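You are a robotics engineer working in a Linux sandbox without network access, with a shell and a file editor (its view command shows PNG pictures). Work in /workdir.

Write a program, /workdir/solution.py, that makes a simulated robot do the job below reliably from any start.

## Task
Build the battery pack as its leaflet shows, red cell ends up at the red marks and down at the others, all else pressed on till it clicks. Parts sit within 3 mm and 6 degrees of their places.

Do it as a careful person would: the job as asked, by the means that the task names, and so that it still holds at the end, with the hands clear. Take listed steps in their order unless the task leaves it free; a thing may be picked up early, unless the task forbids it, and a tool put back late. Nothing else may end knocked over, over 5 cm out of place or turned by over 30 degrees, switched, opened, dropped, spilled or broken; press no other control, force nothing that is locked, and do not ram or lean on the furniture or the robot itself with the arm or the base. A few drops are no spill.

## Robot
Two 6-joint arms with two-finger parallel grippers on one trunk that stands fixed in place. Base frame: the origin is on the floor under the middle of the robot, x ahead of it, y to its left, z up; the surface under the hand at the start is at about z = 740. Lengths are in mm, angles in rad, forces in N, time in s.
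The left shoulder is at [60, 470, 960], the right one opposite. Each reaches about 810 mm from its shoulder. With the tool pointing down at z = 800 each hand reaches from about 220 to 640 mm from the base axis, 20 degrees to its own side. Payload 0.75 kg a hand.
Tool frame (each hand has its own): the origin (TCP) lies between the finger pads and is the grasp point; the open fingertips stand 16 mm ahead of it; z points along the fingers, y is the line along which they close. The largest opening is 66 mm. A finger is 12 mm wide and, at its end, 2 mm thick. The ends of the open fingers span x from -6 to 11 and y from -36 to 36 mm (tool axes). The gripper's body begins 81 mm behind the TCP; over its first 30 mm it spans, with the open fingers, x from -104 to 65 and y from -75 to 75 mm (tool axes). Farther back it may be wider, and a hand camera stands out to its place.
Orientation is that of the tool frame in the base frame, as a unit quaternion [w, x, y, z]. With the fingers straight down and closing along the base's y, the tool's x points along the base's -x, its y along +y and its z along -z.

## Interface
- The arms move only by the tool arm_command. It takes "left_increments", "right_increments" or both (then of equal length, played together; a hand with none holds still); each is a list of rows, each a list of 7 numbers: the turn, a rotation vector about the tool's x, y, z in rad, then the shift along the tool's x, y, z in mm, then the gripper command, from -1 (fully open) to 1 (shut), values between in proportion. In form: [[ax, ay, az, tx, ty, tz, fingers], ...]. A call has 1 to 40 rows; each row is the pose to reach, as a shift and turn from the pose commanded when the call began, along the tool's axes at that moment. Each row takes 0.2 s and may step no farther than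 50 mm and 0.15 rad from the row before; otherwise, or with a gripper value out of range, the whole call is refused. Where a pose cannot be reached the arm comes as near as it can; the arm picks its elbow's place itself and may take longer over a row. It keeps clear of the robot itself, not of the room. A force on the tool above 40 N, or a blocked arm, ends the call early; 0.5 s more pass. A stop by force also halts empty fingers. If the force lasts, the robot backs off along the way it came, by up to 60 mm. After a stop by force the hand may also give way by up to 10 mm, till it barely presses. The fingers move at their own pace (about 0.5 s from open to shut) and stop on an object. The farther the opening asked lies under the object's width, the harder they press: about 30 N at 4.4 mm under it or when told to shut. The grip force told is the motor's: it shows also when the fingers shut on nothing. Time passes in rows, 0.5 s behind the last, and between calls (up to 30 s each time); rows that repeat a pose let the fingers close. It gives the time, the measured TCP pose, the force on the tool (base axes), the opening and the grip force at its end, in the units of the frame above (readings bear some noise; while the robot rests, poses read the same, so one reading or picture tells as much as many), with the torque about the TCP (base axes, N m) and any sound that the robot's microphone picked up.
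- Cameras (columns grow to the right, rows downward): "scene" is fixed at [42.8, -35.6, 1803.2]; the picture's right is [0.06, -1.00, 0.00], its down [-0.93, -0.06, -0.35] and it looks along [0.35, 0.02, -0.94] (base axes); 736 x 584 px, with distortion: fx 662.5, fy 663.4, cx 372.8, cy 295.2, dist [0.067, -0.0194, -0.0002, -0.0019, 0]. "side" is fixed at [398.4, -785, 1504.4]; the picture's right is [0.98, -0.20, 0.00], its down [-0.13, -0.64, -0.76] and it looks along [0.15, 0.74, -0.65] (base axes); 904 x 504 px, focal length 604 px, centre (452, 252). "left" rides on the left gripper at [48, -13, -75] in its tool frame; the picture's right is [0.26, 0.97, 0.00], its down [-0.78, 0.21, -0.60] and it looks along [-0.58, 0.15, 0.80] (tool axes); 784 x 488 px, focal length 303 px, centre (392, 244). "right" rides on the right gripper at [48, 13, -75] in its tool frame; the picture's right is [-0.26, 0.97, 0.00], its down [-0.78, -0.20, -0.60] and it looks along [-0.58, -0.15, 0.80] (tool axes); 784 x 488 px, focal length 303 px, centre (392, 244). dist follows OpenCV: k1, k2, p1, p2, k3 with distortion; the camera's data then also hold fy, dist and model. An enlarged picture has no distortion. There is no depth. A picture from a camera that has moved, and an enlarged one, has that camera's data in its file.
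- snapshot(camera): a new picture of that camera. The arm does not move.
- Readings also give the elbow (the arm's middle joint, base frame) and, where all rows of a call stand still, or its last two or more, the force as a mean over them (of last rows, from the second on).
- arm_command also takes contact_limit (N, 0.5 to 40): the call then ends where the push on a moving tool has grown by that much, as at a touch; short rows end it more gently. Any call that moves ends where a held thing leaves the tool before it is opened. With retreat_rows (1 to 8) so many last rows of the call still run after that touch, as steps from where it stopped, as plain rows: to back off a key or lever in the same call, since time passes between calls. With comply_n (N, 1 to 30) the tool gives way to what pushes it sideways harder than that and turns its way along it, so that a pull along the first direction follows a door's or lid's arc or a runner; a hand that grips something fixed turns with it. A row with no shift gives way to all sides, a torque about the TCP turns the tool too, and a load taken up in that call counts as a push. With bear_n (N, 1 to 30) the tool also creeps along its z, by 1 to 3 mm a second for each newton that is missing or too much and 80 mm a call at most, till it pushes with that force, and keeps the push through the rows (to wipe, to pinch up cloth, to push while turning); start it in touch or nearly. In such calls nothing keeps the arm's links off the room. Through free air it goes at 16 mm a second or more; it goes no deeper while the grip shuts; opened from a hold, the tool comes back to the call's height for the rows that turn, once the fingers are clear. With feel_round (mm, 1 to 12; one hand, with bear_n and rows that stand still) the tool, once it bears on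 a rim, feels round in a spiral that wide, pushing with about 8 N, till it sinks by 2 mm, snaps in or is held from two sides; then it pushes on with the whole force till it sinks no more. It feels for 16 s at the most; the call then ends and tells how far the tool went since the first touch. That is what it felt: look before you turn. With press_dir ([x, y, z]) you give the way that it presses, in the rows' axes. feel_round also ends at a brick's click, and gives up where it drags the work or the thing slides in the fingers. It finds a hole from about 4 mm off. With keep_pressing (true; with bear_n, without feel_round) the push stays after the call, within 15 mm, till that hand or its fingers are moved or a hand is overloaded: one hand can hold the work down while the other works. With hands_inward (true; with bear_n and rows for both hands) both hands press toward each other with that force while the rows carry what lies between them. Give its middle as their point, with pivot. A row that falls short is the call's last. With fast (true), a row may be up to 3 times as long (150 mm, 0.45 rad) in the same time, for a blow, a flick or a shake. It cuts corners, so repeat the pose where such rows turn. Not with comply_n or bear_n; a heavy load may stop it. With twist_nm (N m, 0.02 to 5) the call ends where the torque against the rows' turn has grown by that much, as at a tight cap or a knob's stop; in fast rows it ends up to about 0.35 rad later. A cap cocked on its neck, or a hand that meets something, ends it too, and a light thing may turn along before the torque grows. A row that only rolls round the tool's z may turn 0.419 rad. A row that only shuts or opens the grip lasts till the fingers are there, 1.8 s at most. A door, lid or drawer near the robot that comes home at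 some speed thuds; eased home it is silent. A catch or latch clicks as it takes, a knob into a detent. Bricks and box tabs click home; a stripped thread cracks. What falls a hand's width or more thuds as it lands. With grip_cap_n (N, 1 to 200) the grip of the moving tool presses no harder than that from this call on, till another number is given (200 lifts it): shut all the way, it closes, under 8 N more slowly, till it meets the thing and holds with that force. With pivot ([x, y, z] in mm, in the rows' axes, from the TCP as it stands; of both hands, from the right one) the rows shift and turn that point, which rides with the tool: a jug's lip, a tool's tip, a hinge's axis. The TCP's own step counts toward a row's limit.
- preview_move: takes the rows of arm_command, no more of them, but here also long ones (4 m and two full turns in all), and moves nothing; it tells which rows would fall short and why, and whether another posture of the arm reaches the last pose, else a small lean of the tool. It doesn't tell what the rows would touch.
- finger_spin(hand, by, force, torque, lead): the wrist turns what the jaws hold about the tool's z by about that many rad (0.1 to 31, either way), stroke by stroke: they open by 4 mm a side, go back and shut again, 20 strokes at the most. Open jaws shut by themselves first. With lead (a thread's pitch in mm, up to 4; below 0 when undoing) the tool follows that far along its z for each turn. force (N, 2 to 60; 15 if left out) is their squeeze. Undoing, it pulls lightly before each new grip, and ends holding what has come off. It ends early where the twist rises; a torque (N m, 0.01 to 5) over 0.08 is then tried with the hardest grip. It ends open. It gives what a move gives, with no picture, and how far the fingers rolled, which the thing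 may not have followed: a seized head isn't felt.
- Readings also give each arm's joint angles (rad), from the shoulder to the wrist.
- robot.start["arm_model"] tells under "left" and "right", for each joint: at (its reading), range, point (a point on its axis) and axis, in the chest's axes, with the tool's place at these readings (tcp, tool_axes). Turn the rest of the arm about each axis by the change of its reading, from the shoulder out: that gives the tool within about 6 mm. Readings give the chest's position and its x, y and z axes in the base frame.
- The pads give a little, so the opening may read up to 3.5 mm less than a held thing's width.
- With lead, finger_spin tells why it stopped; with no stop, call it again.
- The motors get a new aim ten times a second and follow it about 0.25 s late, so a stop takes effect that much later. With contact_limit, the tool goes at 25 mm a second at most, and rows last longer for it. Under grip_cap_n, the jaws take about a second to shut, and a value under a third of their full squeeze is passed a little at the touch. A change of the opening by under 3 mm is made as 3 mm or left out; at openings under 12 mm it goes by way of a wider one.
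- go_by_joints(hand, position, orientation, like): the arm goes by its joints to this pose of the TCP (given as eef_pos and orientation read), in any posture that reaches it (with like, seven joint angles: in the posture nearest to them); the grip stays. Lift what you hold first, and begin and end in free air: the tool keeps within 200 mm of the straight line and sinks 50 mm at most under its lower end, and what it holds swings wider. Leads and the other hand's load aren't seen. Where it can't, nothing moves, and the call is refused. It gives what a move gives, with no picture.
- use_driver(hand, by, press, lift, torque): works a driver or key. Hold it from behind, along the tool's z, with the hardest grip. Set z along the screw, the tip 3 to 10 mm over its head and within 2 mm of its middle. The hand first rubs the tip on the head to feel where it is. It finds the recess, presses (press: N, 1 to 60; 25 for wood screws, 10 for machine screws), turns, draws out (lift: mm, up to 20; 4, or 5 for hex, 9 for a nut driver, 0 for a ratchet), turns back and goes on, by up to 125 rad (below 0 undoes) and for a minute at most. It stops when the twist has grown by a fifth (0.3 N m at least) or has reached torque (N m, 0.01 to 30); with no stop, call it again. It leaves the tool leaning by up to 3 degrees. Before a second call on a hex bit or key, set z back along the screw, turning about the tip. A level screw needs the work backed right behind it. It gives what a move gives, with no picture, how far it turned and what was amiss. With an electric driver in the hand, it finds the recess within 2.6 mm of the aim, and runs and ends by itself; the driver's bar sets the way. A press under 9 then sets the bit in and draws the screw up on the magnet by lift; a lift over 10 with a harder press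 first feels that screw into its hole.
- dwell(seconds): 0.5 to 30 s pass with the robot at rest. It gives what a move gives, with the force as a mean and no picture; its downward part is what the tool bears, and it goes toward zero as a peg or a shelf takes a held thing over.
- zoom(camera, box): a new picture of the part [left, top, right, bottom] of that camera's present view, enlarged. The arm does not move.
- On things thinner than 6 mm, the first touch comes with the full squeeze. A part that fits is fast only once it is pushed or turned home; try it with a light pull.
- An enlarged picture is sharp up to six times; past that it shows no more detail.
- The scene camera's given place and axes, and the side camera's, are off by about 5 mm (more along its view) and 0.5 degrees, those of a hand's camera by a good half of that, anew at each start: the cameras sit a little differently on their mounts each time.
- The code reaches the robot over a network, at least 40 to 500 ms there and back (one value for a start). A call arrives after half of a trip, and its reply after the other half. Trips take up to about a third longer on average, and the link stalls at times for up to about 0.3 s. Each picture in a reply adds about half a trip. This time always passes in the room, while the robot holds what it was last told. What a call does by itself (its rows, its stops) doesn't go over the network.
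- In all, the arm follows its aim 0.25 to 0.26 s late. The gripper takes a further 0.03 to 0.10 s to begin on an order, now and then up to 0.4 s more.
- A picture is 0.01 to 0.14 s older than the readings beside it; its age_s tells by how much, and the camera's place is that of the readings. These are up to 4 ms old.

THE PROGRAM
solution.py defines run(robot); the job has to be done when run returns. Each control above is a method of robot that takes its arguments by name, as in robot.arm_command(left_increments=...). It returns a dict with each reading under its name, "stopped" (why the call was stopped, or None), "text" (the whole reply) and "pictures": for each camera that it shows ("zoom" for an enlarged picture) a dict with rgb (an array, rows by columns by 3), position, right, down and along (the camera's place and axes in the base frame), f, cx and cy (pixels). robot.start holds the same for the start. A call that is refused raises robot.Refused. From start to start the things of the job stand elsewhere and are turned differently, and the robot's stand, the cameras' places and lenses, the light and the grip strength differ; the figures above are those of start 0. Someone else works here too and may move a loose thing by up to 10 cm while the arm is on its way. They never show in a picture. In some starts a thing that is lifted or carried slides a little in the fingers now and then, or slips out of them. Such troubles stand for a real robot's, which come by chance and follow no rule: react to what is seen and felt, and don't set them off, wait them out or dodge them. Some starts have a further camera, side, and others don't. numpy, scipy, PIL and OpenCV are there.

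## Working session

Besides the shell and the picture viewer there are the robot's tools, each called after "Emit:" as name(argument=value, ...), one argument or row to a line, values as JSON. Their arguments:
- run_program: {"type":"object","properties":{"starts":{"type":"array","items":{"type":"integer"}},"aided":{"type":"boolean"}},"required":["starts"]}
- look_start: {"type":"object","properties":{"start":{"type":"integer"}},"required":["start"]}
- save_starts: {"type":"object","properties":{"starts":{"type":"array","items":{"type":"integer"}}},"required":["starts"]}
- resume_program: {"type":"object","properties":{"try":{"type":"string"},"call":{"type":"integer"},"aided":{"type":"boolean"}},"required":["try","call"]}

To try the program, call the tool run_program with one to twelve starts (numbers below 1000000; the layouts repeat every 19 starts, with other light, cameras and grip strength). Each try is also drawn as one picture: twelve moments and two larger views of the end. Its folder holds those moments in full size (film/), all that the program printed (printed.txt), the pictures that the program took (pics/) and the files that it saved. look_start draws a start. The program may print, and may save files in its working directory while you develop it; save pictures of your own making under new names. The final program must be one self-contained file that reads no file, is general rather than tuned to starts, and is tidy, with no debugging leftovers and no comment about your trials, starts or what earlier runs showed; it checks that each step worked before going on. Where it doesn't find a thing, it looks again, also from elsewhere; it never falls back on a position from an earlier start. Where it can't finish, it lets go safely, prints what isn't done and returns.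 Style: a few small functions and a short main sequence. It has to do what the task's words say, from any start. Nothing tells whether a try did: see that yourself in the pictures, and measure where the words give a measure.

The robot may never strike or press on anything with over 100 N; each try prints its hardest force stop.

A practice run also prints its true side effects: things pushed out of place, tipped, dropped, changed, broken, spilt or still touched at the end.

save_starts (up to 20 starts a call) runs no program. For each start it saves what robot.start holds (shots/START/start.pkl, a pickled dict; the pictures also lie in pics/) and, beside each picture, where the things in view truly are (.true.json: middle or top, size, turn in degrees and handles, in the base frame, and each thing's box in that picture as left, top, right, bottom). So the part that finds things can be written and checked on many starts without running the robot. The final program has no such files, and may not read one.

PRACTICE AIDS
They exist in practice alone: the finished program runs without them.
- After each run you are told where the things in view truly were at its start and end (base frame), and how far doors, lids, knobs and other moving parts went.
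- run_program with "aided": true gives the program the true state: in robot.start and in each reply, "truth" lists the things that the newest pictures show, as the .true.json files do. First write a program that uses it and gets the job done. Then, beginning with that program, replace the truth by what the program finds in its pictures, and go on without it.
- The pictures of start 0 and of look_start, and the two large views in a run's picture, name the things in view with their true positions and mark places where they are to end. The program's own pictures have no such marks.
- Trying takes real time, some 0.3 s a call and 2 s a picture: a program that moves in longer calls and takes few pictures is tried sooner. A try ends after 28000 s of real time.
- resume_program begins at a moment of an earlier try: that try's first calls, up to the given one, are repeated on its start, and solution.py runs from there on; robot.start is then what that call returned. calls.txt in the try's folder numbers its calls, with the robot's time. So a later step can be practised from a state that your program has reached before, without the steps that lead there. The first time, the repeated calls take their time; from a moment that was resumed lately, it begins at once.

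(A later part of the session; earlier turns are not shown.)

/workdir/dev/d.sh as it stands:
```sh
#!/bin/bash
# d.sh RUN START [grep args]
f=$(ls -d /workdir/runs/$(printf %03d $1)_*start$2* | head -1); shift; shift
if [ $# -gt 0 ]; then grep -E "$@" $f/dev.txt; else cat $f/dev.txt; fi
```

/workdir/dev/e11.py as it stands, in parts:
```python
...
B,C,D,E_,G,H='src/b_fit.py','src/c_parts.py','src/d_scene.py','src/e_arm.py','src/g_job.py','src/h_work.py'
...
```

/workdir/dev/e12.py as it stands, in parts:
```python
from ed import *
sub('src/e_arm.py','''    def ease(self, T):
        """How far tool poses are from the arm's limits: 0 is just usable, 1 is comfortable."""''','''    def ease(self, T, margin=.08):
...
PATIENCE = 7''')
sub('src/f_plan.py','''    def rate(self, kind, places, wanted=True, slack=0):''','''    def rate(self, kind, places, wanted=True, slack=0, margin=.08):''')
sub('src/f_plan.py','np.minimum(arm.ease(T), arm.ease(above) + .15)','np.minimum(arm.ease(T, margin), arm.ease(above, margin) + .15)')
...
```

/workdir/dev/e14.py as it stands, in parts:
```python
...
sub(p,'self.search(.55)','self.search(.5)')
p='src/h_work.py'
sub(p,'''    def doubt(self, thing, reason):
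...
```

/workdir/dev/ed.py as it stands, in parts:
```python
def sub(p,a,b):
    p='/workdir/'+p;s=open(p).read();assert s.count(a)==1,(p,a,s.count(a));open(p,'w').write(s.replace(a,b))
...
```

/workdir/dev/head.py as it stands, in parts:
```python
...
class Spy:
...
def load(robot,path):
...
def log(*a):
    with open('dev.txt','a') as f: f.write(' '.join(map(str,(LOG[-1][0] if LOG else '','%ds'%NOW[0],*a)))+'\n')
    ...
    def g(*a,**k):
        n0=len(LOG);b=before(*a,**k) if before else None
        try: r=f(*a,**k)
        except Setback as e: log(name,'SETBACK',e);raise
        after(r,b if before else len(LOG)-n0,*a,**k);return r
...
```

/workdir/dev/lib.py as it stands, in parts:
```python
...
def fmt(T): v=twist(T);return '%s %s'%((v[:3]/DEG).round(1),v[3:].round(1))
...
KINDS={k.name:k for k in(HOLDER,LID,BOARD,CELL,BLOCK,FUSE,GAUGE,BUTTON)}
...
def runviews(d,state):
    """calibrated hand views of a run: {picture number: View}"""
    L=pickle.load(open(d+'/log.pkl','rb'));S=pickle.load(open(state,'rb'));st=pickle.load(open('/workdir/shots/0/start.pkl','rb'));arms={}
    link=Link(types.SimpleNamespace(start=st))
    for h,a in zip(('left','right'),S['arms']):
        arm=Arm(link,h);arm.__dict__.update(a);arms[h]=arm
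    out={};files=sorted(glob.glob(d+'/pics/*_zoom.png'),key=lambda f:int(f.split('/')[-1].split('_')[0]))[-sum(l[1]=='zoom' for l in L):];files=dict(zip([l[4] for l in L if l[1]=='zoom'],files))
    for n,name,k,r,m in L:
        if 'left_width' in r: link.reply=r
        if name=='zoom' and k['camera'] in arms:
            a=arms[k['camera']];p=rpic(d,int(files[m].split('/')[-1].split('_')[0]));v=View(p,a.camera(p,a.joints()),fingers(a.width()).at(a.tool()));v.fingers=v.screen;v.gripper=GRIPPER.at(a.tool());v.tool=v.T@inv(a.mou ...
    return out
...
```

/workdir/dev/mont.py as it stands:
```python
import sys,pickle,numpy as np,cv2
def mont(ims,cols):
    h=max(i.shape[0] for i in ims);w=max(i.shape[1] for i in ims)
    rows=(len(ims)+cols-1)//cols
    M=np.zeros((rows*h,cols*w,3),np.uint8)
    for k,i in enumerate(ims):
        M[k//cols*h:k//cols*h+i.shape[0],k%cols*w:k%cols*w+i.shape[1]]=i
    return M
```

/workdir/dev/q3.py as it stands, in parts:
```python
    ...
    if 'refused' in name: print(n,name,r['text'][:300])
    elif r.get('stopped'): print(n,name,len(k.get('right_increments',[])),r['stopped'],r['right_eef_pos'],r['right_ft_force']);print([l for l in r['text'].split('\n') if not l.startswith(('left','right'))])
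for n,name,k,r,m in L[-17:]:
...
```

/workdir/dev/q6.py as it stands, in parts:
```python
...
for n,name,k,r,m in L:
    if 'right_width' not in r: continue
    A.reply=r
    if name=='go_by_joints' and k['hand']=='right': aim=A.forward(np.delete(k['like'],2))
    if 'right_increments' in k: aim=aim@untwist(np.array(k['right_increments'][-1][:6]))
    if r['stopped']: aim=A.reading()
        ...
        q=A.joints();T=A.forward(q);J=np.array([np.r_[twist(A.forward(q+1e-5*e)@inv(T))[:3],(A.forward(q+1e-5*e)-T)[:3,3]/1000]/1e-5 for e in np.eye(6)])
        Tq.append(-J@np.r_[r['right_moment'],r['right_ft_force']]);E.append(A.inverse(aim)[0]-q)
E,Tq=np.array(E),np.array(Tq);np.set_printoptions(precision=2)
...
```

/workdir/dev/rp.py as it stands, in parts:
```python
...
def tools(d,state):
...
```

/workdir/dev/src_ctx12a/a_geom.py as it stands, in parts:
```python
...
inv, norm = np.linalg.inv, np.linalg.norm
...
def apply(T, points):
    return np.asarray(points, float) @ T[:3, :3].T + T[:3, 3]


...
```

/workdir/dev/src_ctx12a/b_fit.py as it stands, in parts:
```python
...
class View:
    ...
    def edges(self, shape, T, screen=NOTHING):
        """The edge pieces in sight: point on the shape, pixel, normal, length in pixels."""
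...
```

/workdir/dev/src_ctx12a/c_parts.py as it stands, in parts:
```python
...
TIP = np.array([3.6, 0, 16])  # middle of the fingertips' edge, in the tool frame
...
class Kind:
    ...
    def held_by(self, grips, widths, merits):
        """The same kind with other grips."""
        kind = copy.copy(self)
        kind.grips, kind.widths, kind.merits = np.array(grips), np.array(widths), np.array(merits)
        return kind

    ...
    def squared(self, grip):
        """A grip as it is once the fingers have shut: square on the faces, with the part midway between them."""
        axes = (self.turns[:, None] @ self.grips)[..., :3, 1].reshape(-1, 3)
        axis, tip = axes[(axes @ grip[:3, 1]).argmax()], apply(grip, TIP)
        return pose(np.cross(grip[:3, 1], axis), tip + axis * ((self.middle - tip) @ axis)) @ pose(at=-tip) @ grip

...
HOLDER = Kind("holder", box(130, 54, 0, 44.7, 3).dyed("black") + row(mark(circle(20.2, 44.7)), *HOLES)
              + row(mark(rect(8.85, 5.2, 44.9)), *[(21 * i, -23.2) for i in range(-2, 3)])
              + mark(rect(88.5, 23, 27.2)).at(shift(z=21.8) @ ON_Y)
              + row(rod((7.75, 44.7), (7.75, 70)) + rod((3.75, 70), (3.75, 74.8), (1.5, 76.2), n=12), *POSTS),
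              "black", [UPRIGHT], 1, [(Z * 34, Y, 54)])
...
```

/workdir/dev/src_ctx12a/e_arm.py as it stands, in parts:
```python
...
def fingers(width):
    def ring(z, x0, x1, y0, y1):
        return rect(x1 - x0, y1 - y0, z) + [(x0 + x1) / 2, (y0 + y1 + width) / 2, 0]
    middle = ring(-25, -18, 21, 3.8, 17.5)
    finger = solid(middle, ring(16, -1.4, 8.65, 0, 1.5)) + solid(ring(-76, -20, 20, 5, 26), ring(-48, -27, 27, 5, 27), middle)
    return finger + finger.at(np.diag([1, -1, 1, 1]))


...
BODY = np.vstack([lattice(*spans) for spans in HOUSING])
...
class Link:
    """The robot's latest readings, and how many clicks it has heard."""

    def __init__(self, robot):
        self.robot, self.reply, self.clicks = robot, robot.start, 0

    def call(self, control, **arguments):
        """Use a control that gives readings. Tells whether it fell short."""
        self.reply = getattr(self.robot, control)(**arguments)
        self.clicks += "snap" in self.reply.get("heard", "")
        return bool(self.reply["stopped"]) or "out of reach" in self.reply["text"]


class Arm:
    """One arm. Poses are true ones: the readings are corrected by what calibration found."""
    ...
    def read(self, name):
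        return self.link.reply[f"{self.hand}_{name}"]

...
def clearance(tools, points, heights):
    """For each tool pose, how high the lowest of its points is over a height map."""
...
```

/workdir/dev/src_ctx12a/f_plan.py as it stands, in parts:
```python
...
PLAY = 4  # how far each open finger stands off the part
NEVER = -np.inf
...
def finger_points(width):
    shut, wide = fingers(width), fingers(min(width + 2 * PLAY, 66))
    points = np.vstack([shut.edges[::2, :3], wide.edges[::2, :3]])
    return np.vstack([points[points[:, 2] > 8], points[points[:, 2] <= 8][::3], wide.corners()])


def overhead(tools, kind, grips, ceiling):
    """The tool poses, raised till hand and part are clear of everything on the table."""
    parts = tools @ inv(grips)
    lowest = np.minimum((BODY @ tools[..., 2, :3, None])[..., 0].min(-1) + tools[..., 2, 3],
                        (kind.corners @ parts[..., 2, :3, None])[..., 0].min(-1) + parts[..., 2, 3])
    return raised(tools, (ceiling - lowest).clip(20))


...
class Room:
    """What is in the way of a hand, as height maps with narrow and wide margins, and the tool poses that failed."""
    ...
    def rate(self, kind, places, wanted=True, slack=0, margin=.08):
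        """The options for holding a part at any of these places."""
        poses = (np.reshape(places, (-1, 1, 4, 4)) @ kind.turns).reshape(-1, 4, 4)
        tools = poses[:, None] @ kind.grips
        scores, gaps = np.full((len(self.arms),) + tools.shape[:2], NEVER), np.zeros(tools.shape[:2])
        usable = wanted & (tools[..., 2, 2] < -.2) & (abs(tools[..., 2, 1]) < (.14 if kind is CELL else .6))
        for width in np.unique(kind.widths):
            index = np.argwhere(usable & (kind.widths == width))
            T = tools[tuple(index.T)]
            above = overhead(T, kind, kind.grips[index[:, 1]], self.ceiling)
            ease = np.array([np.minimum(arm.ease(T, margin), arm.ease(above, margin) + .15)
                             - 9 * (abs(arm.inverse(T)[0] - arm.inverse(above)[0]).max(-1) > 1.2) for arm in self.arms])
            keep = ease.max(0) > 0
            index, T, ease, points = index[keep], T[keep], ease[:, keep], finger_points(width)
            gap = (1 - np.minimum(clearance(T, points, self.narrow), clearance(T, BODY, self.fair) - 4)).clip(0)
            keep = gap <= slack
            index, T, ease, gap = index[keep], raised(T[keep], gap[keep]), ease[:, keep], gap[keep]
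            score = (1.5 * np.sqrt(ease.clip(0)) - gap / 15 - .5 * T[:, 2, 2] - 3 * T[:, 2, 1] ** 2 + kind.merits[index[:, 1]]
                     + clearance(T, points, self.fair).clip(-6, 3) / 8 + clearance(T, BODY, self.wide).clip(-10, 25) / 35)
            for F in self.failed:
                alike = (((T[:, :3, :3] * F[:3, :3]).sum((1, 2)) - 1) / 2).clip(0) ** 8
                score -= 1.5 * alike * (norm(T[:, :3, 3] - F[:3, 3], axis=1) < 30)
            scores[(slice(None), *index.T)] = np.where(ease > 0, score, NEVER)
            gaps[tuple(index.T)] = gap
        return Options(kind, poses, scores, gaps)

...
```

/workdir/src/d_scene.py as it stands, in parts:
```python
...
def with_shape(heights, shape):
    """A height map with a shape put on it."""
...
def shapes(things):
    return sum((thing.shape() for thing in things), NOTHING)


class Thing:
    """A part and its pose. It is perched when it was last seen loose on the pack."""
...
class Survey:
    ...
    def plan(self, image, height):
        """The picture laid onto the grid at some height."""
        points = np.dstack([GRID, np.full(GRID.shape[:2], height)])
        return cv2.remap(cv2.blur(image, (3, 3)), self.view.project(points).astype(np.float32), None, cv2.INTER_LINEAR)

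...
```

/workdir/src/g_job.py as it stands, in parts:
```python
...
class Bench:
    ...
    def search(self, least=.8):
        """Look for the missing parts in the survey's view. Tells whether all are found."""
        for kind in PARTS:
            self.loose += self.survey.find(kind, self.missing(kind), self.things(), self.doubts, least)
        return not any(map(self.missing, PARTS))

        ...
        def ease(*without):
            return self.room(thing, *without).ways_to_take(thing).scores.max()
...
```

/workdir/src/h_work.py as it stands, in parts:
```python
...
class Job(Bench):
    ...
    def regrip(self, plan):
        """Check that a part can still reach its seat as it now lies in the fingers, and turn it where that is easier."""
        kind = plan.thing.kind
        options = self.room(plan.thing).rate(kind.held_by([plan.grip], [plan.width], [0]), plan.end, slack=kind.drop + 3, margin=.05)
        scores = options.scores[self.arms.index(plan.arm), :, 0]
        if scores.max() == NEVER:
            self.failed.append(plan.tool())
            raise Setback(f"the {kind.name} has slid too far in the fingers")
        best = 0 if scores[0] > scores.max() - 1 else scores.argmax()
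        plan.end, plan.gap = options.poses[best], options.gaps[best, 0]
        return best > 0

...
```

View /workdir/runs/036_start150/film.png

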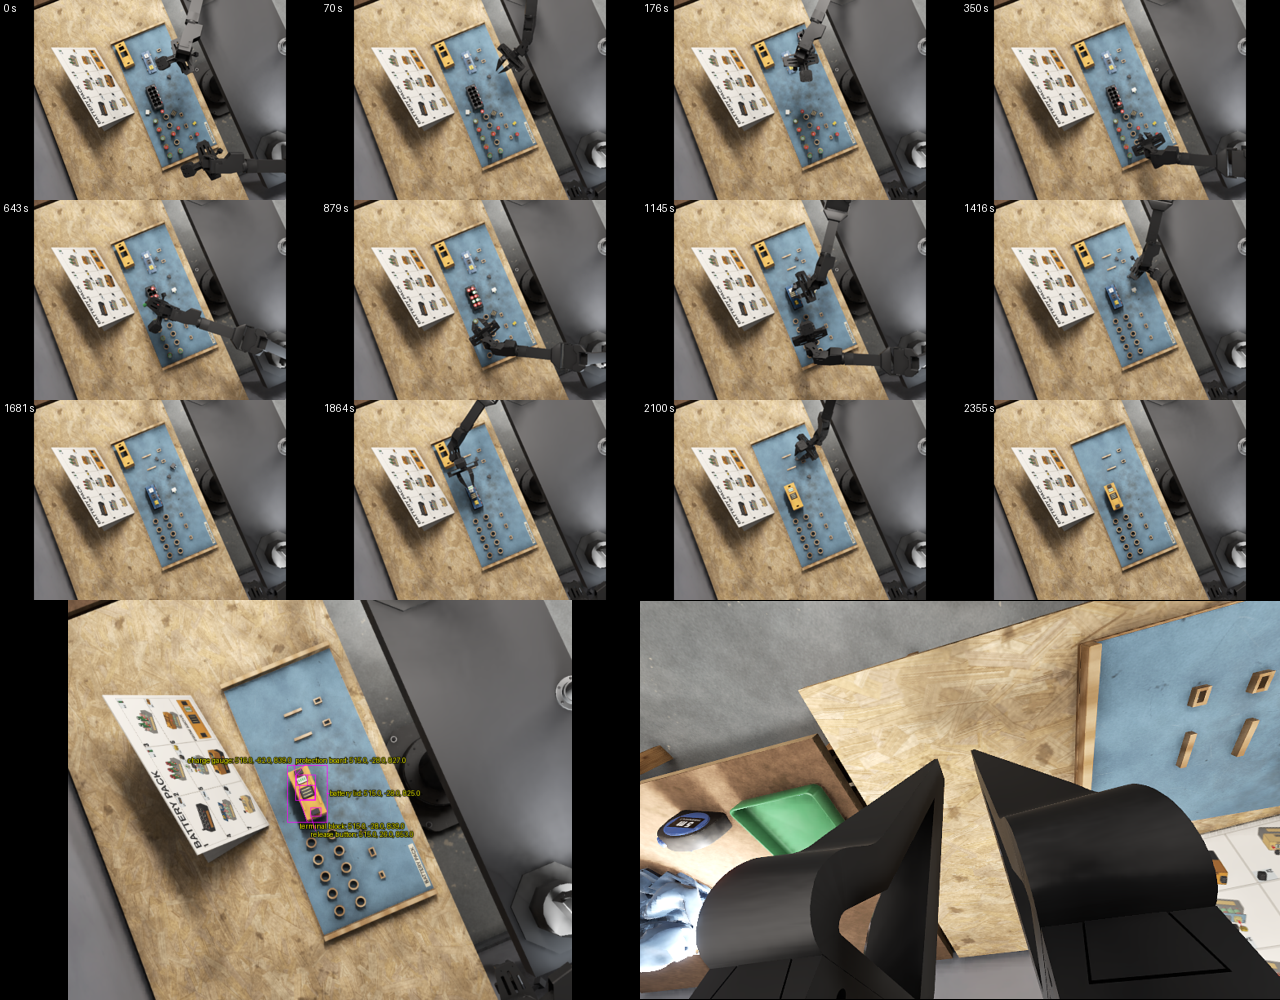

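```bash
cd /workdir/dev && bash d.sh 36 137 'heard' | grep -v snap; cat > r1.py <<'E'
from lib import *
import re
st=pickle.load(open('/workdir/shots/0/start.pkl','rb'))
def cases(run):
    for d in sorted(glob.glob('/workdir/runs/%03d_*'%run)):
        L=open(d+'/dev.txt').read().split('\n')
        for i,l in enumerate(L):
            if 'insert SETBACK' in l and 'slid too far' in l:
                m=int(re.search(r'\[(\d+), [\d, ]+\]$',[x for x in L[:i] if ' sight ' in x][-1]).group(1))
                n=int([x for x in L[:i] if 'TAKEN' in x][-1].split()[0]);n0=int([x for x in L[:i] if 'STOCK' in x][-1].split()[0])
                yield d,m,n,n0
def setup(d,m,n,n0):
    S=pickle.load(open(d+'/state%d.pkl'%n,'rb'));S0=pickle.load(open(d+'/state%d.pkl'%n0,'rb'));G=pickle.load(open(d+'/sight%d.pkl'%m,'rb'))
    link=Link(types.SimpleNamespace(start=st));arms=[]
    for h,a in zip(('left','right'),S['arms']):
        arm=Arm(link,h);arm.__dict__.update(a);arms.append(arm)
    P=S['plan'];T,H,_=G['after'];mv=H@inv(S['holder']);kind=KINDS[G['kind']]
    things=[Thing(HOLDER,H)]+[Thing(KINDS[k],mv@t) for k,t in S['built']]+[Thing(KINDS[k],t) for k,t in S['loose']]
    things.pop(P['thing'])
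    room=Room(arms,with_shape(S0['survey']['fixed'],shapes(things)))
    return arms,room,kind,P,inv(T)@G['hands'][P['arm']][0],mv@P['end'],things
if __name__=='__main__':
  for run in map(int,sys.argv[1:]):
    for c in cases(run):
        arms,room,kind,P,grip,end,things=setup(*c);arm=arms[P['arm']]
        line='%s %s %s w%.0f'%(c[0][-12:],c[1],kind.name[:6],P['width'])
        for nm,g in(('plan',P['grip']),('meas',grip),('sq',kind.squared(grip))):
            T=(end@g)[None];pts=finger_points(P['width']);above=overhead(T,kind,g[None],room.ceiling)
            line+=' | %s ease %.2f %.2f fing %.1f shut %.1f body %.1f z%.2f y%.2f'%(nm,arm.ease(T,.05)[0],arm.ease(above,.05)[0]+.15,clearance(T,pts,room.narrow)[0],clearance(T,fingers(P['width']).edges[:,:3],room.heights)[0],clearance(T,BODY,room.fair)[0]-4,T[0,2,2],T[0,2,1])
        print(line);print('      slip',fmt(inv(grip)@P['grip']),'tip',apply(P['grip'],TIP),apply(grip,TIP))
E
OMP_NUM_THREADS=1 timeout 500 python r1.py 35 36
```

```text
1271 2148s    heard  pop
035_start117 1044 gauge w16 | plan ease 1.00 1.15 fing -15.6 shut 3.6 body 41.4 z-0.50 y0.00 | meas ease 1.00 1.15 fing -15.0 shut 3.9 body 42.5 z-0.51 y-0.00 | sq ease 1.00 1.15 fing -15.1 shut 3.9 body 42.5 z-0.51 y0.00
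      slip [-0.3  0.3 -0.2] [-0.4  0.8  0.2] tip [-0.   -3.87  7.96] [ 0.84 -3.91  8.33]
035_start122 1272 button w22 | plan ease 1.00 1.15 fing -2.6 shut -2.6 body 17.5 z-0.38 y0.00 | meas ease 1.00 1.15 fing -6.2 shut -6.1 body 30.0 z-0.46 y-0.01 | sq ease 1.00 1.15 fing -6.0 shut -6.0 body 29.7 z-0.46 y0.00
      slip [-0.7  5.5 -0.5] [ 1.3 -1.5 -1.9] tip [-3.45 -0.    2.09] [-4.22  1.33 -1.54]
035_start125 997 gauge w24 | plan ease 1.00 1.15 fing 3.3 shut 13.1 body 30.3 z-0.27 y0.00 | meas ease 1.00 1.15 fing 3.2 shut 3.8 body -6.0 z-0.23 y-0.01 | sq ease 1.00 1.15 fing 3.4 shut 12.2 body 25.6 z-0.23 y0.00
      slip [0.2 2.3 0.5] [-0.4 -0.7  1.1] tip [6.32 0.   8.39] [5.41 0.71 8.83]
036_start136 1165 button w22 | plan ease 1.00 1.15 fing -0.5 shut -0.5 body 77.2 z-0.71 y0.00 | meas ease 1.00 1.15 fing -4.1 shut -4.1 body 83.7 z-0.76 y0.01 | sq ease 1.00 1.15 fing -4.0 shut -4.0 body 83.8 z-0.76 y0.00
      slip [0.6 3.6 0.2] [ 2.2  0.4 -1.8] tip [-2.39 -0.    3.12] [-1.33 -0.25 -0.59]
036_start138 186 cell w18 | plan ease 1.00 1.15 fing -22.2 shut -20.4 body 33.5 z-0.79 y-0.00 | meas ease 1.00 1.15 fing -24.4 shut -22.6 body 32.8 z-0.80 y-0.00 | sq ease 1.00 1.15 fing -24.4 shut -22.6 body 32.8 z-0.80 y-0.00
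      slip [-0.   0.9  0.1] [ 1.3 -0.6 -1.6] tip [-0.    1.62 13.53] [ 0.55  1.35 11.27]
036_start138 1233 button w22 | plan ease 0.77 1.13 fing -1.8 shut -1.7 body 70.5 z-0.51 y0.00 | meas ease 0.26 1.04 fing -3.0 shut -2.5 body 29.7 z-0.08 y0.00 | sq ease 0.24 1.02 fing -2.9 shut -2.4 body 29.7 z-0.08 y0.00
      slip [ 0.4 26.1 -0. ] [-2.8 -0.2  0.7] tip [-2.16  0.    2.73] [-4.95 -0.32  6.41]
036_start139 1254 lid w54 | plan ease 1.00 0.88 fing 38.6 shut 38.6 body 62.8 z-0.79 y0.00 | meas ease -1.19 -1.49 fing 34.3 shut 34.8 body 62.9 z-0.99 y-0.05 | sq ease -0.94 -1.24 fing 35.8 shut 35.8 body 63.7 z-0.99 y0.00
      slip [-3.3 30.6 -0. ] [-6.  -1.4 -1. ] tip [-2.87 -0.   42.09] [-1.85  0.36 36.85]
036_start146 886 gauge w24 | plan ease 1.00 1.15 fing 3.5 shut 13.0 body 32.0 z-0.26 y0.00 | meas ease 1.00 1.15 fing 2.5 shut 10.4 body 22.0 z-0.19 y0.00 | sq ease 1.00 1.15 fing 2.4 shut 10.4 body 22.0 z-0.19 y0.00
      slip [1.2 3.7 0.4] [-1.6  1.1  0.8] tip [6.76 0.   8.7 ] [ 6.1  -0.78  8.27]
036_start146 1102 button w14 | plan ease 1.00 1.15 fing -3.6 shut -3.6 body 99.9 z-0.61 y-0.00 | meas ease 1.00 1.15 fing -5.2 shut -5.1 body 98.3 z-0.61 y0.02 | sq ease 1.00 1.15 fing -5.0 shut -5.0 body 98.8 z-0.61 y-0.00
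      slip [ 1.5 -0.2 -0.4] [-0.4  1.2 -1.7] tip [ 0.   -3.38  0.45] [-0.67 -4.45 -0.91]
036_start146 1199 button w14 | plan ease 1.00 1.15 fing -1.1 shut -1.1 body 73.8 z-0.61 y-0.00 | meas ease 1.00 1.15 fing -4.0 shut -4.0 body 69.9 z-0.61 y-0.01 | sq ease 1.00 1.15 fing -3.9 shut -3.9 body 70.2 z-0.61 y-0.00
      slip [ 0.3 -0.3 -1.2] [ 2.  -0.3 -2.1] tip [-0.   -2.55  2.96] [-0.41 -3.03  0.17]
036_start148 1043 button w22 | plan ease 0.98 1.15 fing -2.2 shut -1.8 body 18.6 z-0.61 y-0.00 | meas ease 0.90 1.15 fing -4.7 shut -4.7 body 19.2 z-0.63 y-0.00 | sq ease 0.93 1.15 fing -4.7 shut -4.7 body 19.2 z-0.63 y-0.00
      slip [-0.6  1.6  0.5] [ 0.6 -0.3 -3.2] tip [ 3.26 -0.    2.17] [ 5.19 -0.06 -0.76]
036_start150 985 termin w26 | plan ease 1.00 1.15 fing 2.3 shut 12.7 body 93.9 z-0.79 y-0.00 | meas ease 1.00 1.15 fing -2.6 shut -0.2 body 90.6 z-0.79 y0.00 | sq ease 1.00 1.15 fing -0.9 shut 9.5 body 90.8 z-0.79 y-0.00
      slip [0.1 0.4 0.4] [ 2.1  1.2 -2.3] tip [ 0.   -1.5   5.38] [ 1.14 -1.18  2.16]
036_start150 1058 termin w26 | plan ease 1.00 1.15 fing 3.9 shut 13.2 body 72.5 z-0.61 y-0.00 | meas ease 1.00 1.15 fing -10.3 shut 11.0 body 72.3 z-0.62 y-0.02 | sq ease 1.00 1.15 fing 1.8 shut 11.2 body 72.4 z-0.63 y-0.00
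      slip [-0.7 -1.1  0.6] [-1.5 -1.  -1.1] tip [-0.   -4.97  6.93] [ 0.72 -4.69  4.84]
036_start150 1135 termin w26 | plan ease 1.00 1.15 fing -8.5 shut 13.8 body 38.6 z-0.50 y-0.00 | meas ease 1.00 1.15 fing -10.0 shut 12.3 body 37.1 z-0.50 y0.01 | sq ease 1.00 1.15 fing -9.8 shut 12.4 body 37.2 z-0.50 y-0.00
      slip [ 0.3 -0.   0.4] [ 1.5  0.9 -0.1] tip [-0.   -6.56  7.79] [ 0.86 -5.85  6.43]
036_start150 1207 termin w26 | plan ease 1.00 1.15 fing 4.7 shut 14.6 body 34.6 z-0.26 y0.00 | meas ease 0.87 1.15 fing -10.2 shut 12.1 body 30.4 z-0.23 y-0.01 | sq ease 0.97 1.15 fing 3.3 shut 12.5 body 30.3 z-0.23 y0.00
      slip [-2.6  1.7  0.3] [-1.8 -1.4  0.2] tip [-0.    1.16  9.77] [-0.7   0.84  8.44]
036_start150 1281 termin w26 | plan ease 1.00 1.15 fing -8.1 shut 15.3 body 20.7 z-0.38 y0.00 | meas ease 1.00 1.15 fing -9.7 shut 13.8 body 18.6 z-0.38 y0.01 | sq ease 1.00 1.15 fing -9.5 shut 13.9 body 18.8 z-0.38 y0.00
      slip [ 0.5 -0.2  0.4] [ 1.5  0.8 -0.1] tip [0.   5.5  9.46] [-0.69  5.03  8.07]
036_start150 1353 termin w26 | plan ease 1.00 1.15 fing 3.7 shut 13.2 body 86.1 z-0.71 y-0.00 | meas ease 1.00 1.15 fing -9.1 shut 11.7 body 83.8 z-0.70 y-0.01 | sq ease 1.00 1.15 fing 2.2 shut 11.7 body 83.8 z-0.70 y-0.00
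      slip [-0.7  0.5 -0.3] [-1.3 -1.1 -0.8] tip [0.   4.03 6.41] [-0.88  3.85  4.98]
036_start150 1424 termin w26 | plan ease 0.99 1.15 fing 3.1 shut 13.1 body 32.8 z-0.26 y0.00 | meas ease 0.89 1.15 fing -10.0 shut 11.2 body 28.4 z-0.23 y0.02 | sq ease 0.93 1.15 fing 4.3 shut 11.6 body 31.1 z-0.23 y0.00
      slip [-1.1  2.2 -1.2] [-1.3 -0.6  0.7] tip [-0.    6.    8.57] [-0.38  5.33  8.07]
036_start150 1597 gauge w24 | plan ease 1.00 1.15 fing 4.4 shut 4.6 body 36.6 z-0.25 y0.00 | meas ease 0.96 1.15 fing 4.3 shut 4.0 body 27.8 z-0.18 y-0.00 | sq ease 0.98 1.15 fing 4.3 shut 4.9 body 27.9 z-0.18 y0.00
      slip [0.4 4.5 0.4] [-1.   0.5  2.4] tip [7.44 0.   9.64] [ 5.47 -0.43 10.25]
```

```bash
cd /workdir/dev && bash d.sh 36 137 | tail -32 | cut -c1-190; grep -l "pop" ../runs/03[0-6]_*/dev.txt; cat > r2.py <<'E'
from lib import *
import re,collections
R=collections.defaultdict(list)
for run in (35,36):
  for d in sorted(glob.glob('/workdir/runs/%03d_*'%run)):
    L=open(d+'/dev.txt').read().split('\n')
    for i,l in enumerate(L):
        if 'TAKEN' in l and ' final ' in l and 'holder' not in l:
            s=[x for x in L[i+1:i+4] if ' sight ' in x]
            if not s: continue
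            m=int(re.search(r'\[(\d+), [\d, ]+\]$',s[0]).group(1));P=pickle.load(open(d+'/state%s.pkl'%l.split()[0],'rb'))['plan'];G=pickle.load(open(d+'/sight%d.pkl'%m,'rb'))
            g=inv(G['after'][0])@G['hands'][P['arm']][0];dt=apply(g,TIP)-apply(P['grip'],TIP);up=P['start'][2,:3]
            R[G['kind']].append((dt@up,dt@P['end'][2,:3],P['gap'],apply(P['grip'],TIP)[2],apply(g,TIP)[2]))
for k,v in R.items():
    v=np.array(v);print(k,len(v),'along pick-up: mean %.1f sd %.1f; along seat-up mean %.1f sd %.1f; gap'%(v[:,0].mean(),v[:,0].std(),v[:,1].mean(),v[:,1].std()),np.percentile(v[:,2],[10,50,90]),'tip z plan',np.percentile(v[:,3],[10,50,90]),'meas',np.percentile(v[:,4],[10,50,90]))
E
OMP_NUM_THREADS=1 timeout 500 python r2.py
```

```text
1138 1931s TAKEN button left final 5.7 w 22.0 20.9 lean30 head20 camdn tiltY0 [332. -11. 758.] -> lean60 head-92 camup tiltY-0 [516.  29. 852.] tip [2.5 0.  3.3]
1144 1940s   sight q0.72 part [ 0.2 -0.8 -0.2 -0.4 -0.5  0.6] pack [ 0.3  0.1 -1.5 -1.1 -0.2 -0.6] [1151, 1150]
1148 1952s    lower 4 [ 0.3  0.2 -0.8] [  0.1  -0.1 -14.7] [-5.3, 2.5, 3.6]
1150 1952s   sight q0.72 part [ 0.1 -0.2  0.3  0.6 -0.6 -1.2] pack [-0.5  0.2  0.1 -0.1 -1.3 -0.3] [1157, 1156]
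1161 1970s    lower 11 [ 0.6  0.6 -0.7] [-0.5 -0.7 -2.7] [-0.6, 0.5, 3.1]
1163 1970s   sight q0.71 part [ 1.7  0.3 -0.2 -0.6  0.5  0.4] pack [ 0.6 -0.1 -0.1  0.1  1.2  0.2] [1170, 1169]
1176 1992s    press 13 F 33.1 miss [ 0.3  0.2 -0.7] [-0.4 -0.1 -2.1]
1182 1999s   sight q0.62 part [ 0.3 -0.1  0.7 -0.2 -1.3 -0.5] pack [ 0.  -0.2  0.1  0.4 -0.2  0.1] [1189, 1188]
1182 1999s   inspect [-0.1  0.3  0.6] [ 1.2 -0.3 -0.6]
1198 2029s    lower 10 [ 0.4  0.2 -0.3] [-0.7  1.1 -1.3] [5.5, -3.0, 9.6]
1201 2033s    heard  snap
1202 2034s    press 4 F 16.1 miss [0.5 0.2 0.1] [-0.3  0.2 -8.8]
1205 2039s   PUSHED left lean30 head-76 camdn tiltY-0
1209 2043s   sight q0.80 part [-2.6  0.4 -0.5  1.  -0.7  0.1] pack [-0.2  0.4 -0.3  0.4 -1.1 -0.1] [1216, 1215]
1209 2043s   inspect [ 0.1 -2.4 -0.2] [-0.1 -0.2  0.4]
1209 2043s BUILT 16 button
1214 2056s   locate button q0.84 [ 340.8 -308.9  757.9] moved [ 0.2 -0.2  0.3 -0.2 -0.1 -0. ] [1221]
1220 2073s    lower 5 [-0.  -0.1 -0. ] [ -0.1  -0.3 -28.2] [0.4, 1.4, 2.6]
1228 2082s    lower 7 [-0.5  0.4  0.1] [ 0.4 -0.2  0.5] [2.3, 1.3, 2.2]
1232 2091s TAKEN button right final 5.9 w 22.0 20.9 lean22 head-121 camup tiltY-0 [ 340. -310.  758.] -> lean68 head87 camdn tiltY0 [511. -80. 852.] tip [2.9 0.  3.1]
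1239 2101s   sight q0.63 part [-2.2  0.7 -1.3  0.9  1.7 -0.2] pack [ 0.3  0.4  0.2  0.1  0.5 -0. ] [1246, 1245]
1243 2110s    lower 4 [ 0.1 -0.2  0.7] [  0.7   0.8 -17.1] [-6.9, -2.5, 3.3]
1245 2110s   sight q0.62 part [-0.2  0.5 -0.8  0.5 -0.1  0.1] pack [-0.  -0.2 -0.6  0.9 -0.3  0.5] [1252, 1251]
1257 2129s    lower 12 [ 0.2 -0.   0.6] [-0.1  0.4 -3.5] [-2.5, -1.3, 2.9]
1259 2129s   sight q0.67 part [ 2.7 -0.   0.7 -0.6  0.2  0.1] pack [-0.6 -0.  -0.4  0.1 -0.4 -0.4] [1266, 1265]
1270 2146s    heard  snap
1271 2148s    heard  pop
1271 2148s    press 12 F 24.0 miss [-4.7 -0.6 -0.4] [-0.9  0.3 -1.6]
1277 2155s   sight q0.64 part [-4.8  0.2  1.9  0.3 -0.6  0.2] pack [ 0.7 -0.   0.8 -0.3  1.1 -0. ] [1284, 1283]
1285 2167s   sight q0.74 part [-1.6  0.2  1.3 -0.4  0.4  1.9] pack [-0.3 -0.1  0.  -0.1  0.3 -0.2] [1292, 1288, 1291]
1285 2167s   inspect [0.2 1.3 1.2] [-0.2  0.2  1.8]
1285 2167s BUILT 17 button
../runs/032_start59/dev.txt
../runs/033_start80/dev.txt
../runs/035_start114/dev.txt
../runs/035_start118/dev.txt
../runs/035_start125/dev.txt
../runs/036_start137/dev.txt
cell 235 along pick-up: mean -0.3 sd 0.9; along seat-up mean -0.3 sd 0.8; gap [ 0.   18.33 18.64] tip z plan [-17.34  15.49  18.41] meas [-17.27  15.02  18.31]
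board 24 along pick-up: mean 0.0 sd 0.2; along seat-up mean 0.0 sd 0.2; gap [0. 0. 0.] tip z plan [4.31 5.63 6.71] meas [4.51 5.79 6.74]
fuse 24 along pick-up: mean 1.0 sd 1.0; along seat-up mean -0.8 sd 0.9; gap [0. 0. 0.] tip z plan [5.49 6.45 7.38] meas [3.98 5.59 7.07]
terminal block 31 along pick-up: mean -0.1 sd 1.0; along seat-up mean -0.4 sd 1.0; gap [0. 0. 0.] tip z plan [3.68 5.6  9.46] meas [2.99 5.15 8.44]
gauge 27 along pick-up: mean 0.4 sd 1.2; along seat-up mean -0.3 sd 0.9; gap [0. 0. 0.] tip z plan [6.93 8.16 9.08] meas [5.85 8.11 9.28]
lid 22 along pick-up: mean 0.2 sd 0.3; along seat-up mean 0.2 sd 0.3; gap [0. 0. 0.] tip z plan [39.32 41.1  41.73] meas [39.15 41.16 41.86]
button 52 along pick-up: mean 0.1 sd 1.3; along seat-up mean -0.8 sd 1.2; gap [1.3  1.58 1.62] tip z plan [2.28 3.64 5.21] meas [-0.07  2.79  4.98]
```

```bash
cd /workdir/runs && for d in 032_start59 033_start80 035_start114 035_start118 035_start125; do echo "== $d"; grep -B4 -A9 "heard.*pop" $d/dev.txt | cut -c1-150; done; cd ../dev; cat > r3.py <<'E'
from lib import *
import collections
C=collections.Counter()
for d in sorted(glob.glob('/workdir/runs/03[0-6]_*')):
    try: L=pickle.load(open(d+'/log.pkl','rb'))
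    except Exception: continue
    for l in L:
        if l[3].get('heard'): C[repr(l[3]['heard'])]+=1
print(C)
L=pickle.load(open('/workdir/runs/036_start137/log.pkl','rb'))
for l in L:
    if 1264<=l[0]<=1274 and 'right_eef_pos' in l[3]: r=l[3];print(l[0],l[1],r['t'],r['right_eef_pos'],r['right_ft_force'],r['right_width'],r.get('heard'),np.round(l[2].get('right_increments',[[0]])[-1],3))
E
python r3.py
```

```text
== 032_start59
1191 1816s   sight q0.75 part [-1.7  0.3 -0.1  0.1 -0.7  0.6] pack [ 0.2 -0.1  0.2 -0.1 -0.1  0.5] [1202, 1201]
1198 1828s    lower 7 [0.9 0.  0.3] [ 0.4  0.5 -5.8] [-4.6, -2.8, 4.0]
1200 1828s   sight q0.74 part [-1.3 -0.1  0.   0.2  0.2  0. ] pack [ 0.1 -0.  -0.1  0.2 -0.   0.2] [1211, 1210]
1210 1842s    heard  snap
1211 1844s    heard  pop
1211 1844s    press 11 F 24.9 miss [1.3 0.3 0.6] [-1.1 -0.4 -1.4]
1217 1850s   sight q0.67 part [-0.5  0.1  0.2  0.6 -0.3  0.6] pack [-0.1  0.3  0.1  0.   0.6 -0.9] [1228, 1227]
1217 1850s   inspect [ 0.2 -0.5  0.2] [0.9 0.2 1.4]
1217 1850s BUILT 17 button
== 033_start80
1291 1606s   sight q0.74 part [ 0.3 -0.1 -0.1 -0.1  0.1  0.4] pack [-0.1  0.  -0.1 -0.2 -0.1  0.3] [1301, 1300]
1295 1612s    lower 4 [-0.1  0.3 -0.4] [ 0.3 -0.4 -6.6] [-5.7, 1.7, 2.1]
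1297 1612s   sight q0.73 part [ 2.9  0.2  0.4  0.5  0.4 -0.3] pack [0.1 0.  0.1 0.4 0.2 0. ] [1307, 1306]
1307 1623s    heard  snap
1308 1624s    heard  pop
1308 1624s    press 11 F 23.7 miss [-1.3  0.2 -0.8] [-0.9 -0.  -1.3]
1314 1630s   sight q0.75 part [ 7.3 -0.4  0.3  0.3  0.1  0.7] pack [ 0.  -0.   0.1  0.2 -0.2 -0.4] [1324, 1323]
1318 1636s refused go_by_joints it found no way there; nothing moved
1323 1641s   sight q0.78 part [ 1.1 -0.2  0.4  0.5  0.1  1.8] pack [0.  0.  0.  0.3 0.1 0.4] [1334, 1328, 1333]
1323 1641s   inspect [0.2 1.1 0.4] [-0.1  0.1  1.4]
1323 1641s BUILT 16 button
1328 1651s   locate button q0.83 [ 342.7 -308.4  756.7] moved [-1.3  1.3  0.3  2.1  4.1 -1.4] [1339]
1334 1664s    lower 5 [-0.1  0.2 -0. ] [  0.   -0.8 -28.5] [-0.3, -0.2, 2.5]
1341 1670s    lower 6 [-0.1  0.5 -0.1] [ 0.2 -0.2 -0.1] [-0.7, 0.8, 3.3]
== 035_start114
1203 1450s   sight q0.60 part [-0.9 -1.  -0.2 -0.7  3.1 -0.2] pack [ 0.1  0.8  0.4 -0.6  1.7  1. ] [1208, 1207]
1210 1459s    lower 7 [ 0.2  0.7 -1.3] [ 0.1  0.2 -3.7] [-3.2, 2.6, 1.9]
1212 1459s   sight q0.73 part [-0.8  0.1 -1.5  0.3 -0.1  0.1] pack [ 0.3  0.3  0.5  0.3  0.2 -0.5] [1217, 1216]
1221 1469s    heard  snap
1222 1470s    heard  pop
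1222 1470s    press 10 F 23.6 miss [1.8 0.4 0.3] [-2.1  0.7 -1.5]
1228 1476s   sight q0.46 part [ 5.2 -0.3 -1.6  3.   0.5  0. ] pack [-0.2 -0.  -1.3 -0.  -1.4  0.3] [1233, 1232]
1236 1486s   sight q0.52 part [-2.9 -2.1 -2.1  0.1  0.3  0.1] pack [ 0.2 -0.2  0.2  0.5  0.3 -0.1] [1241, 1237, 1240]
1236 1486s   inspect [-2.   3.1 -2.3] [ 0.1 -0.1  0.1]
1236 1486s BUILT 16 button
1241 1497s   locate button q0.85 [ 316.  -245.5  757.3] moved [-0.9 -0.6 -0.1 -0.6  0.4 -0.7] [1246]
1247 1503s    lower 5 [0.  0.3 0.5] [ -0.3   1.8 -27.1] [0.6, 1.1, 3.3]
1255 1509s    lower 7 [-0.7  0.7 -0.6] [-0.2  0.8  0.5] [-0.4, 1.0, 3.5]
1259 1516s TAKEN button right final 6.0 w 22.0 20.8 lean21 head-56 camdn tiltY-0 [ 317. -247.  758.] -> lean68 head91 camup tiltY0 [521. -76. 852.] ti
== 035_start118
1344 1911s   sight q0.68 part [ 0.6  0.1 -2.3 -0.1 -0.  -0.1] pack [ 0.1 -0.3 -0.5  0.6  0.1  0.3] [1346, 1345]
1354 1924s    lower 10 [-0.5  1.1  3. ] [ 0.1  0.2 -3.5] [-3.4, -2.2, 2.7]
1356 1924s   sight q0.71 part [-0.1  0.5  1.6  0.   0.1  0.1] pack [-0.3  0.1 -0.3  0.4 -0.3  0. ] [1358, 1357]
1366 1938s    heard  snap
1367 1939s    heard  pop
1367 1939s    press 11 F 25.3 miss [-1.6  0.2  1.7] [-0.8  0.  -1.5]
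1373 1945s   sight q0.69 part [ 3.6 -0.1  0.7  0.4  1.2  0.7] pack [ 0.2 -0.1  0.9 -0.6  1.7 -0.2] [1375, 1374]
1373 1945s   inspect [ 0.1 -3.4 -0.2] [-0.2 -0.3  1.1]
1373 1945s BUILT 17 button
== 035_start125
1229 1950s   sight q0.71 part [ 0.2  3.8  0.5 -0.3  0.1 -0.2] pack [ 0.2 -0.1  0.2  0.3  0.5 -0.7] [1233, 1232]
1236 1963s    lower 7 [-0.8 -0.2 -0.8] [ 0.5 -0.1 -1.8] [-5.7, -9.5, 3.5]
1238 1963s   sight q0.64 part [-1.1  0.6 -0.1 -0.3 -0.2  0.1] pack [-0.2 -0.  -0.2 -0.6 -0.4  0.5] [1242, 1241]
1248 1981s    heard  snap
1249 1982s    heard  pop
1249 1982s    press 11 F 27.7 miss [ 0.2 -0.8 -0.2] [-0.5 -0.3 -1.4]
1255 1989s   sight q0.73 part [-0.6  0.3 -0.4  0.3  0.2  1.4] pack [ 0.1 -0.   0.   0.1  0.2 -0. ] [1259, 1258]
1255 1989s   inspect [-0.2 -0.8 -0.5] [-0.1  0.2  1.3]
1255 1989s BUILT 16 button
1261 2003s   locate button q0.79 [ 350.  -263.6  758.3] moved [ 0.2 -0.2  0.3  2.4 -1.7  0.4] [1265]
1267 2018s    lower 5 [0.1 0.  0.5] [ -0.3   0.8 -27.6] [-0.4, -1.1, 2.9]
1274 2025s    lower 6 [-1.   1.5  0.5] [2.2 1.3 0.2] [-1.9, -1.6, 2.4]
1278 2034s TAKEN button right final 5.9 w 22.0 20.8 lean21 head174 camdn tiltY0 [ 346. -262.  758.] -> lean69 head85 camup tiltY-0 [503. -81. 852.] ti
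1278 2034s refused go_by_joints it found no way there; nothing moved
Counter({"'snap'": 330, "'pop'": 6, "'thud'": 3})
1264 arm_command 2139.5 [515.0, -96.8, 869.5] [-0.1, -1.3, 13.5] 20.9 None [-0.    0.01  0.    4.1   1.62  0.68  1.  ]
1265 arm_command 2140.7 [515.1, -96.9, 869.4] [-7.1, -3.8, 17.6] 20.9 None [-0.    0.01  0.    4.2   1.72  0.69  1.  ]
1266 arm_command 2141.9 [515.1, -96.9, 869.3] [-1.5, -1.1, 19.1] 20.9 None [-0.01  0.01  0.    4.06  1.74  0.7   1.  ]
1267 arm_command 2143.1 [515.1, -96.9, 869.3] [-1.7, -0.9, 20.1] 20.9 None [-0.    0.01  0.    4.05  1.75  0.7   1.  ]
1268 arm_command 2144.3 [515.3, -97.0, 869.3] [0.0, -0.7, 23.3] 20.9 None [-0.01  0.01  0.    4.08  1.8   0.67  1.  ]
1269 arm_command 2145.6 [515.2, -97.1, 869.2] [-2.1, -0.8, 23.2] 20.9 None [-0.01  0.01  0.    4.23  1.91  0.68  1.  ]
1270 arm_command 2146.8 [515.0, -97.1, 869.0] [1.4, 1.2, 24.0] 20.9 snap [-0.01  0.01  0.    4.8   1.85  0.7   1.  ]
1271 arm_command 2148.4 [515.4, -96.7, 869.9] [-6.4, -3.1, 6.1] 20.9 pop [  0.04  -0.08  -0.04 -43.5  -17.38  -9.51   1.  ]
1272 arm_command 2150.2 [515.7, -96.9, 869.5] [-5.8, -2.8, 3.5] 29.9 None [-0.    0.    0.    0.    0.    0.    0.09]
1273 arm_command 2151.6 [515.8, -96.8, 869.6] [2.3, 1.1, -3.7] 29.9 None [  0.01  -0.01  -0.03 -15.59  -3.73  -4.2    0.09]
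1274 arm_command 2153.4 [516.0, -96.5, 905.1] [0.4, 0.1, -5.4] 29.9 None [ -0.     0.     0.   -38.44  -2.84 -10.69   0.09]
```

```bash
cd /workdir && cp -r src dev/src_ctx12b && cd dev && cat > e15.py <<'E'
from ed import *
p='src/e_arm.py'
sub(p,'''    """The robot's latest readings, and how many clicks it has heard."""''','''    """The robot's latest readings, and how many parts it has heard click in and not pop out again."""''')
sub(p,'''        self.clicks += "snap" in self.reply.get("heard", "")
''','''        heard = self.reply.get("heard", "")
        self.clicks += heard.count("snap") - heard.count("pop")
''')
p='src/f_plan.py'
sub(p,'(tools[..., 2, 2] < -.2) & (abs','(tools[..., 2, 2] < -.12 - margin) & (abs')
p='src/h_work.py'
sub(p,'''        options = self.room(plan.thing).rate(kind.held_by([plan.grip], [plan.width], [0]), plan.end, slack=kind.drop + 3, margin=.05)
''','''        held = kind.held_by([kind.squared(plan.grip)], [plan.width - PLAY], [0])
        options = self.room(plan.thing).rate(held, plan.end, slack=kind.drop + 3, margin=.04)
''')
E
python e15.py && cat > r4.py <<'E'
from r1 import *
def verdict(c):
    arms,room,kind,P,grip,end,things=setup(*c);a=P['arm']
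    old=room.rate(kind.held_by([grip],[P['width']],[0]),end,slack=kind.drop+3,margin=.08)
    new=room.rate(kind.held_by([kind.squared(grip)],[P['width']-PLAY],[0]),end,slack=kind.drop+3,margin=.04)
    return kind,old,new,a
for run in (35,36):
    for c in cases(run):
        kind,old,new,a=verdict(c);print(c[0][-12:],c[1],kind.name,'new %.1f gap %.1f'%(new.scores[a,:,0].max(),new.gaps[0,0]))
n=0;dg=collections={}
for d in sorted(glob.glob('/workdir/runs/036_*')):
    L=open(d+'/dev.txt').read().split('\n')
    for i,l in enumerate(L):
        if 'TAKEN' in l and ' final ' in l and 'holder' not in l:
            s=[x for x in L[i+1:i+4] if ' sight ' in x]
            if not s: continue
            m=int(re.search(r'\[(\d+), [\d, ]+\]$',s[0]).group(1));n0=int([x for x in L[:i] if 'STOCK' in x][-1].split()[0])
            kind,old,new,a=verdict((d,m,int(l.split()[0]),n0))
            if old.scores[a,0,0]>NEVER: dg.setdefault(kind.name,[]).append((new.gaps[0,0]-old.gaps[0,0],new.scores[a,0,0]==NEVER))
for k,v in dg.items(): v=np.array(v);print(k,len(v),'gap change',np.percentile(v[:,0],[0,10,50,90,100]),'newly never',v[:,1].sum())
E
OMP_NUM_THREADS=1 timeout 570 python r4.py
```

```text
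035_start117 1044 gauge new 1.7 gap 0.0
035_start122 1272 button new -inf gap 0.0
035_start125 997 gauge new 1.9 gap 0.0
036_start136 1165 button new 2.4 gap 5.0
036_start138 186 cell new -inf gap 0.0
036_start138 1233 button new -inf gap 0.0
036_start139 1254 lid new -inf gap 0.0
036_start146 886 gauge new 2.4 gap 0.0
036_start146 1102 button new -inf gap 0.0
036_start146 1199 button new 2.3 gap 4.9
036_start148 1043 button new -inf gap 0.0
036_start150 985 terminal block new 1.7 gap 1.9
036_start150 1058 terminal block new 1.8 gap 0.0
036_start150 1135 terminal block new 1.7 gap 0.0
036_start150 1207 terminal block new 1.6 gap 0.0
036_start150 1281 terminal block new 1.6 gap 0.0
036_start150 1353 terminal block new 1.8 gap 0.0
036_start150 1424 terminal block new 1.6 gap 0.0
036_start150 1597 gauge new 2.7 gap 0.0
cell 116 gap change [-2.63 -0.22  0.    0.15 20.57] newly never 0.0
board 12 gap change [0. 0. 0. 0. 0.] newly never 0.0
fuse 12 gap change [-0.46 -0.14  0.    0.    0.01] newly never 0.0
terminal block 12 gap change [0.   0.   0.   0.92 1.59] newly never 0.0
gauge 12 gap change [-0.04  0.    0.    0.    0.  ] newly never 0.0
lid 11 gap change [0. 0. 0. 0. 0.] newly never 0.0
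button 25 gap change [-0.41 -0.26 -0.1   0.02  0.23] newly never 0.0
```

```bash
cd /workdir/dev && sed -i 's/^for run in (35,36):/for run in ():/; s/^            if old.scores\[a,0,0\]>NEVER: dg/            if abs(new.gaps[0,0]-old.gaps[0,0])>1.5: print(d[-8:],m,kind.name,old.gaps[0,0],new.gaps[0,0],old.scores[a,0,0],new.scores[a,0,0])\n&/' r4.py && OMP_NUM_THREADS=1 timeout 570 python r4.py | head -14; cd ../runs; grep -h -A3 "PUSHED" 03[56]_*/dev.txt | grep -c "BUILT.*button"; grep -h -B3 "PUSHED" 03[56]_*/dev.txt | grep -c "heard  snap"; grep -h "PUSHED" 03[56]_*/dev.txt | wc -l
```

```text
start133 628 cell 17.8182373046875 15.91998291015625 1.1671837632315398 1.1448933020944871
start136 1165 button 0.0 4.96502685546875 -inf 2.3860116213135876
start138 398 cell 10.8421630859375 8.20751953125 0.7622847686027633 0.9891476748989987
start139 457 cell 20.7181396484375 18.8438720703125 1.2011926686101055 1.1228749800428992
start139 543 cell 0.0 20.57244873046875 1.077659147269237 0.3791581782722396
start139 763 cell 20.4654541015625 18.4921875 1.3058869098684265 1.2415989664458555
start146 829 terminal block 0.0 1.59014892578125 2.1360585528353777 2.131587767956195
start146 1199 button 0.0 4.86907958984375 -inf 2.318291340499677
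start150 656 cell 17.811279296875 15.81878662109375 1.447163765486396 1.3800730294911796
start150 985 terminal block 0.0 1.91705322265625 -inf 1.7335929407060542
cell 116 gap change [-2.63 -0.22  0.    0.15 20.57] newly never 0.0
board 12 gap change [0. 0. 0. 0. 0.] newly never 0.0
fuse 12 gap change [-0.46 -0.14  0.    0.    0.01] newly never 0.0
terminal block 12 gap change [0.   0.   0.   0.92 1.59] newly never 0.0
22
29
30
```

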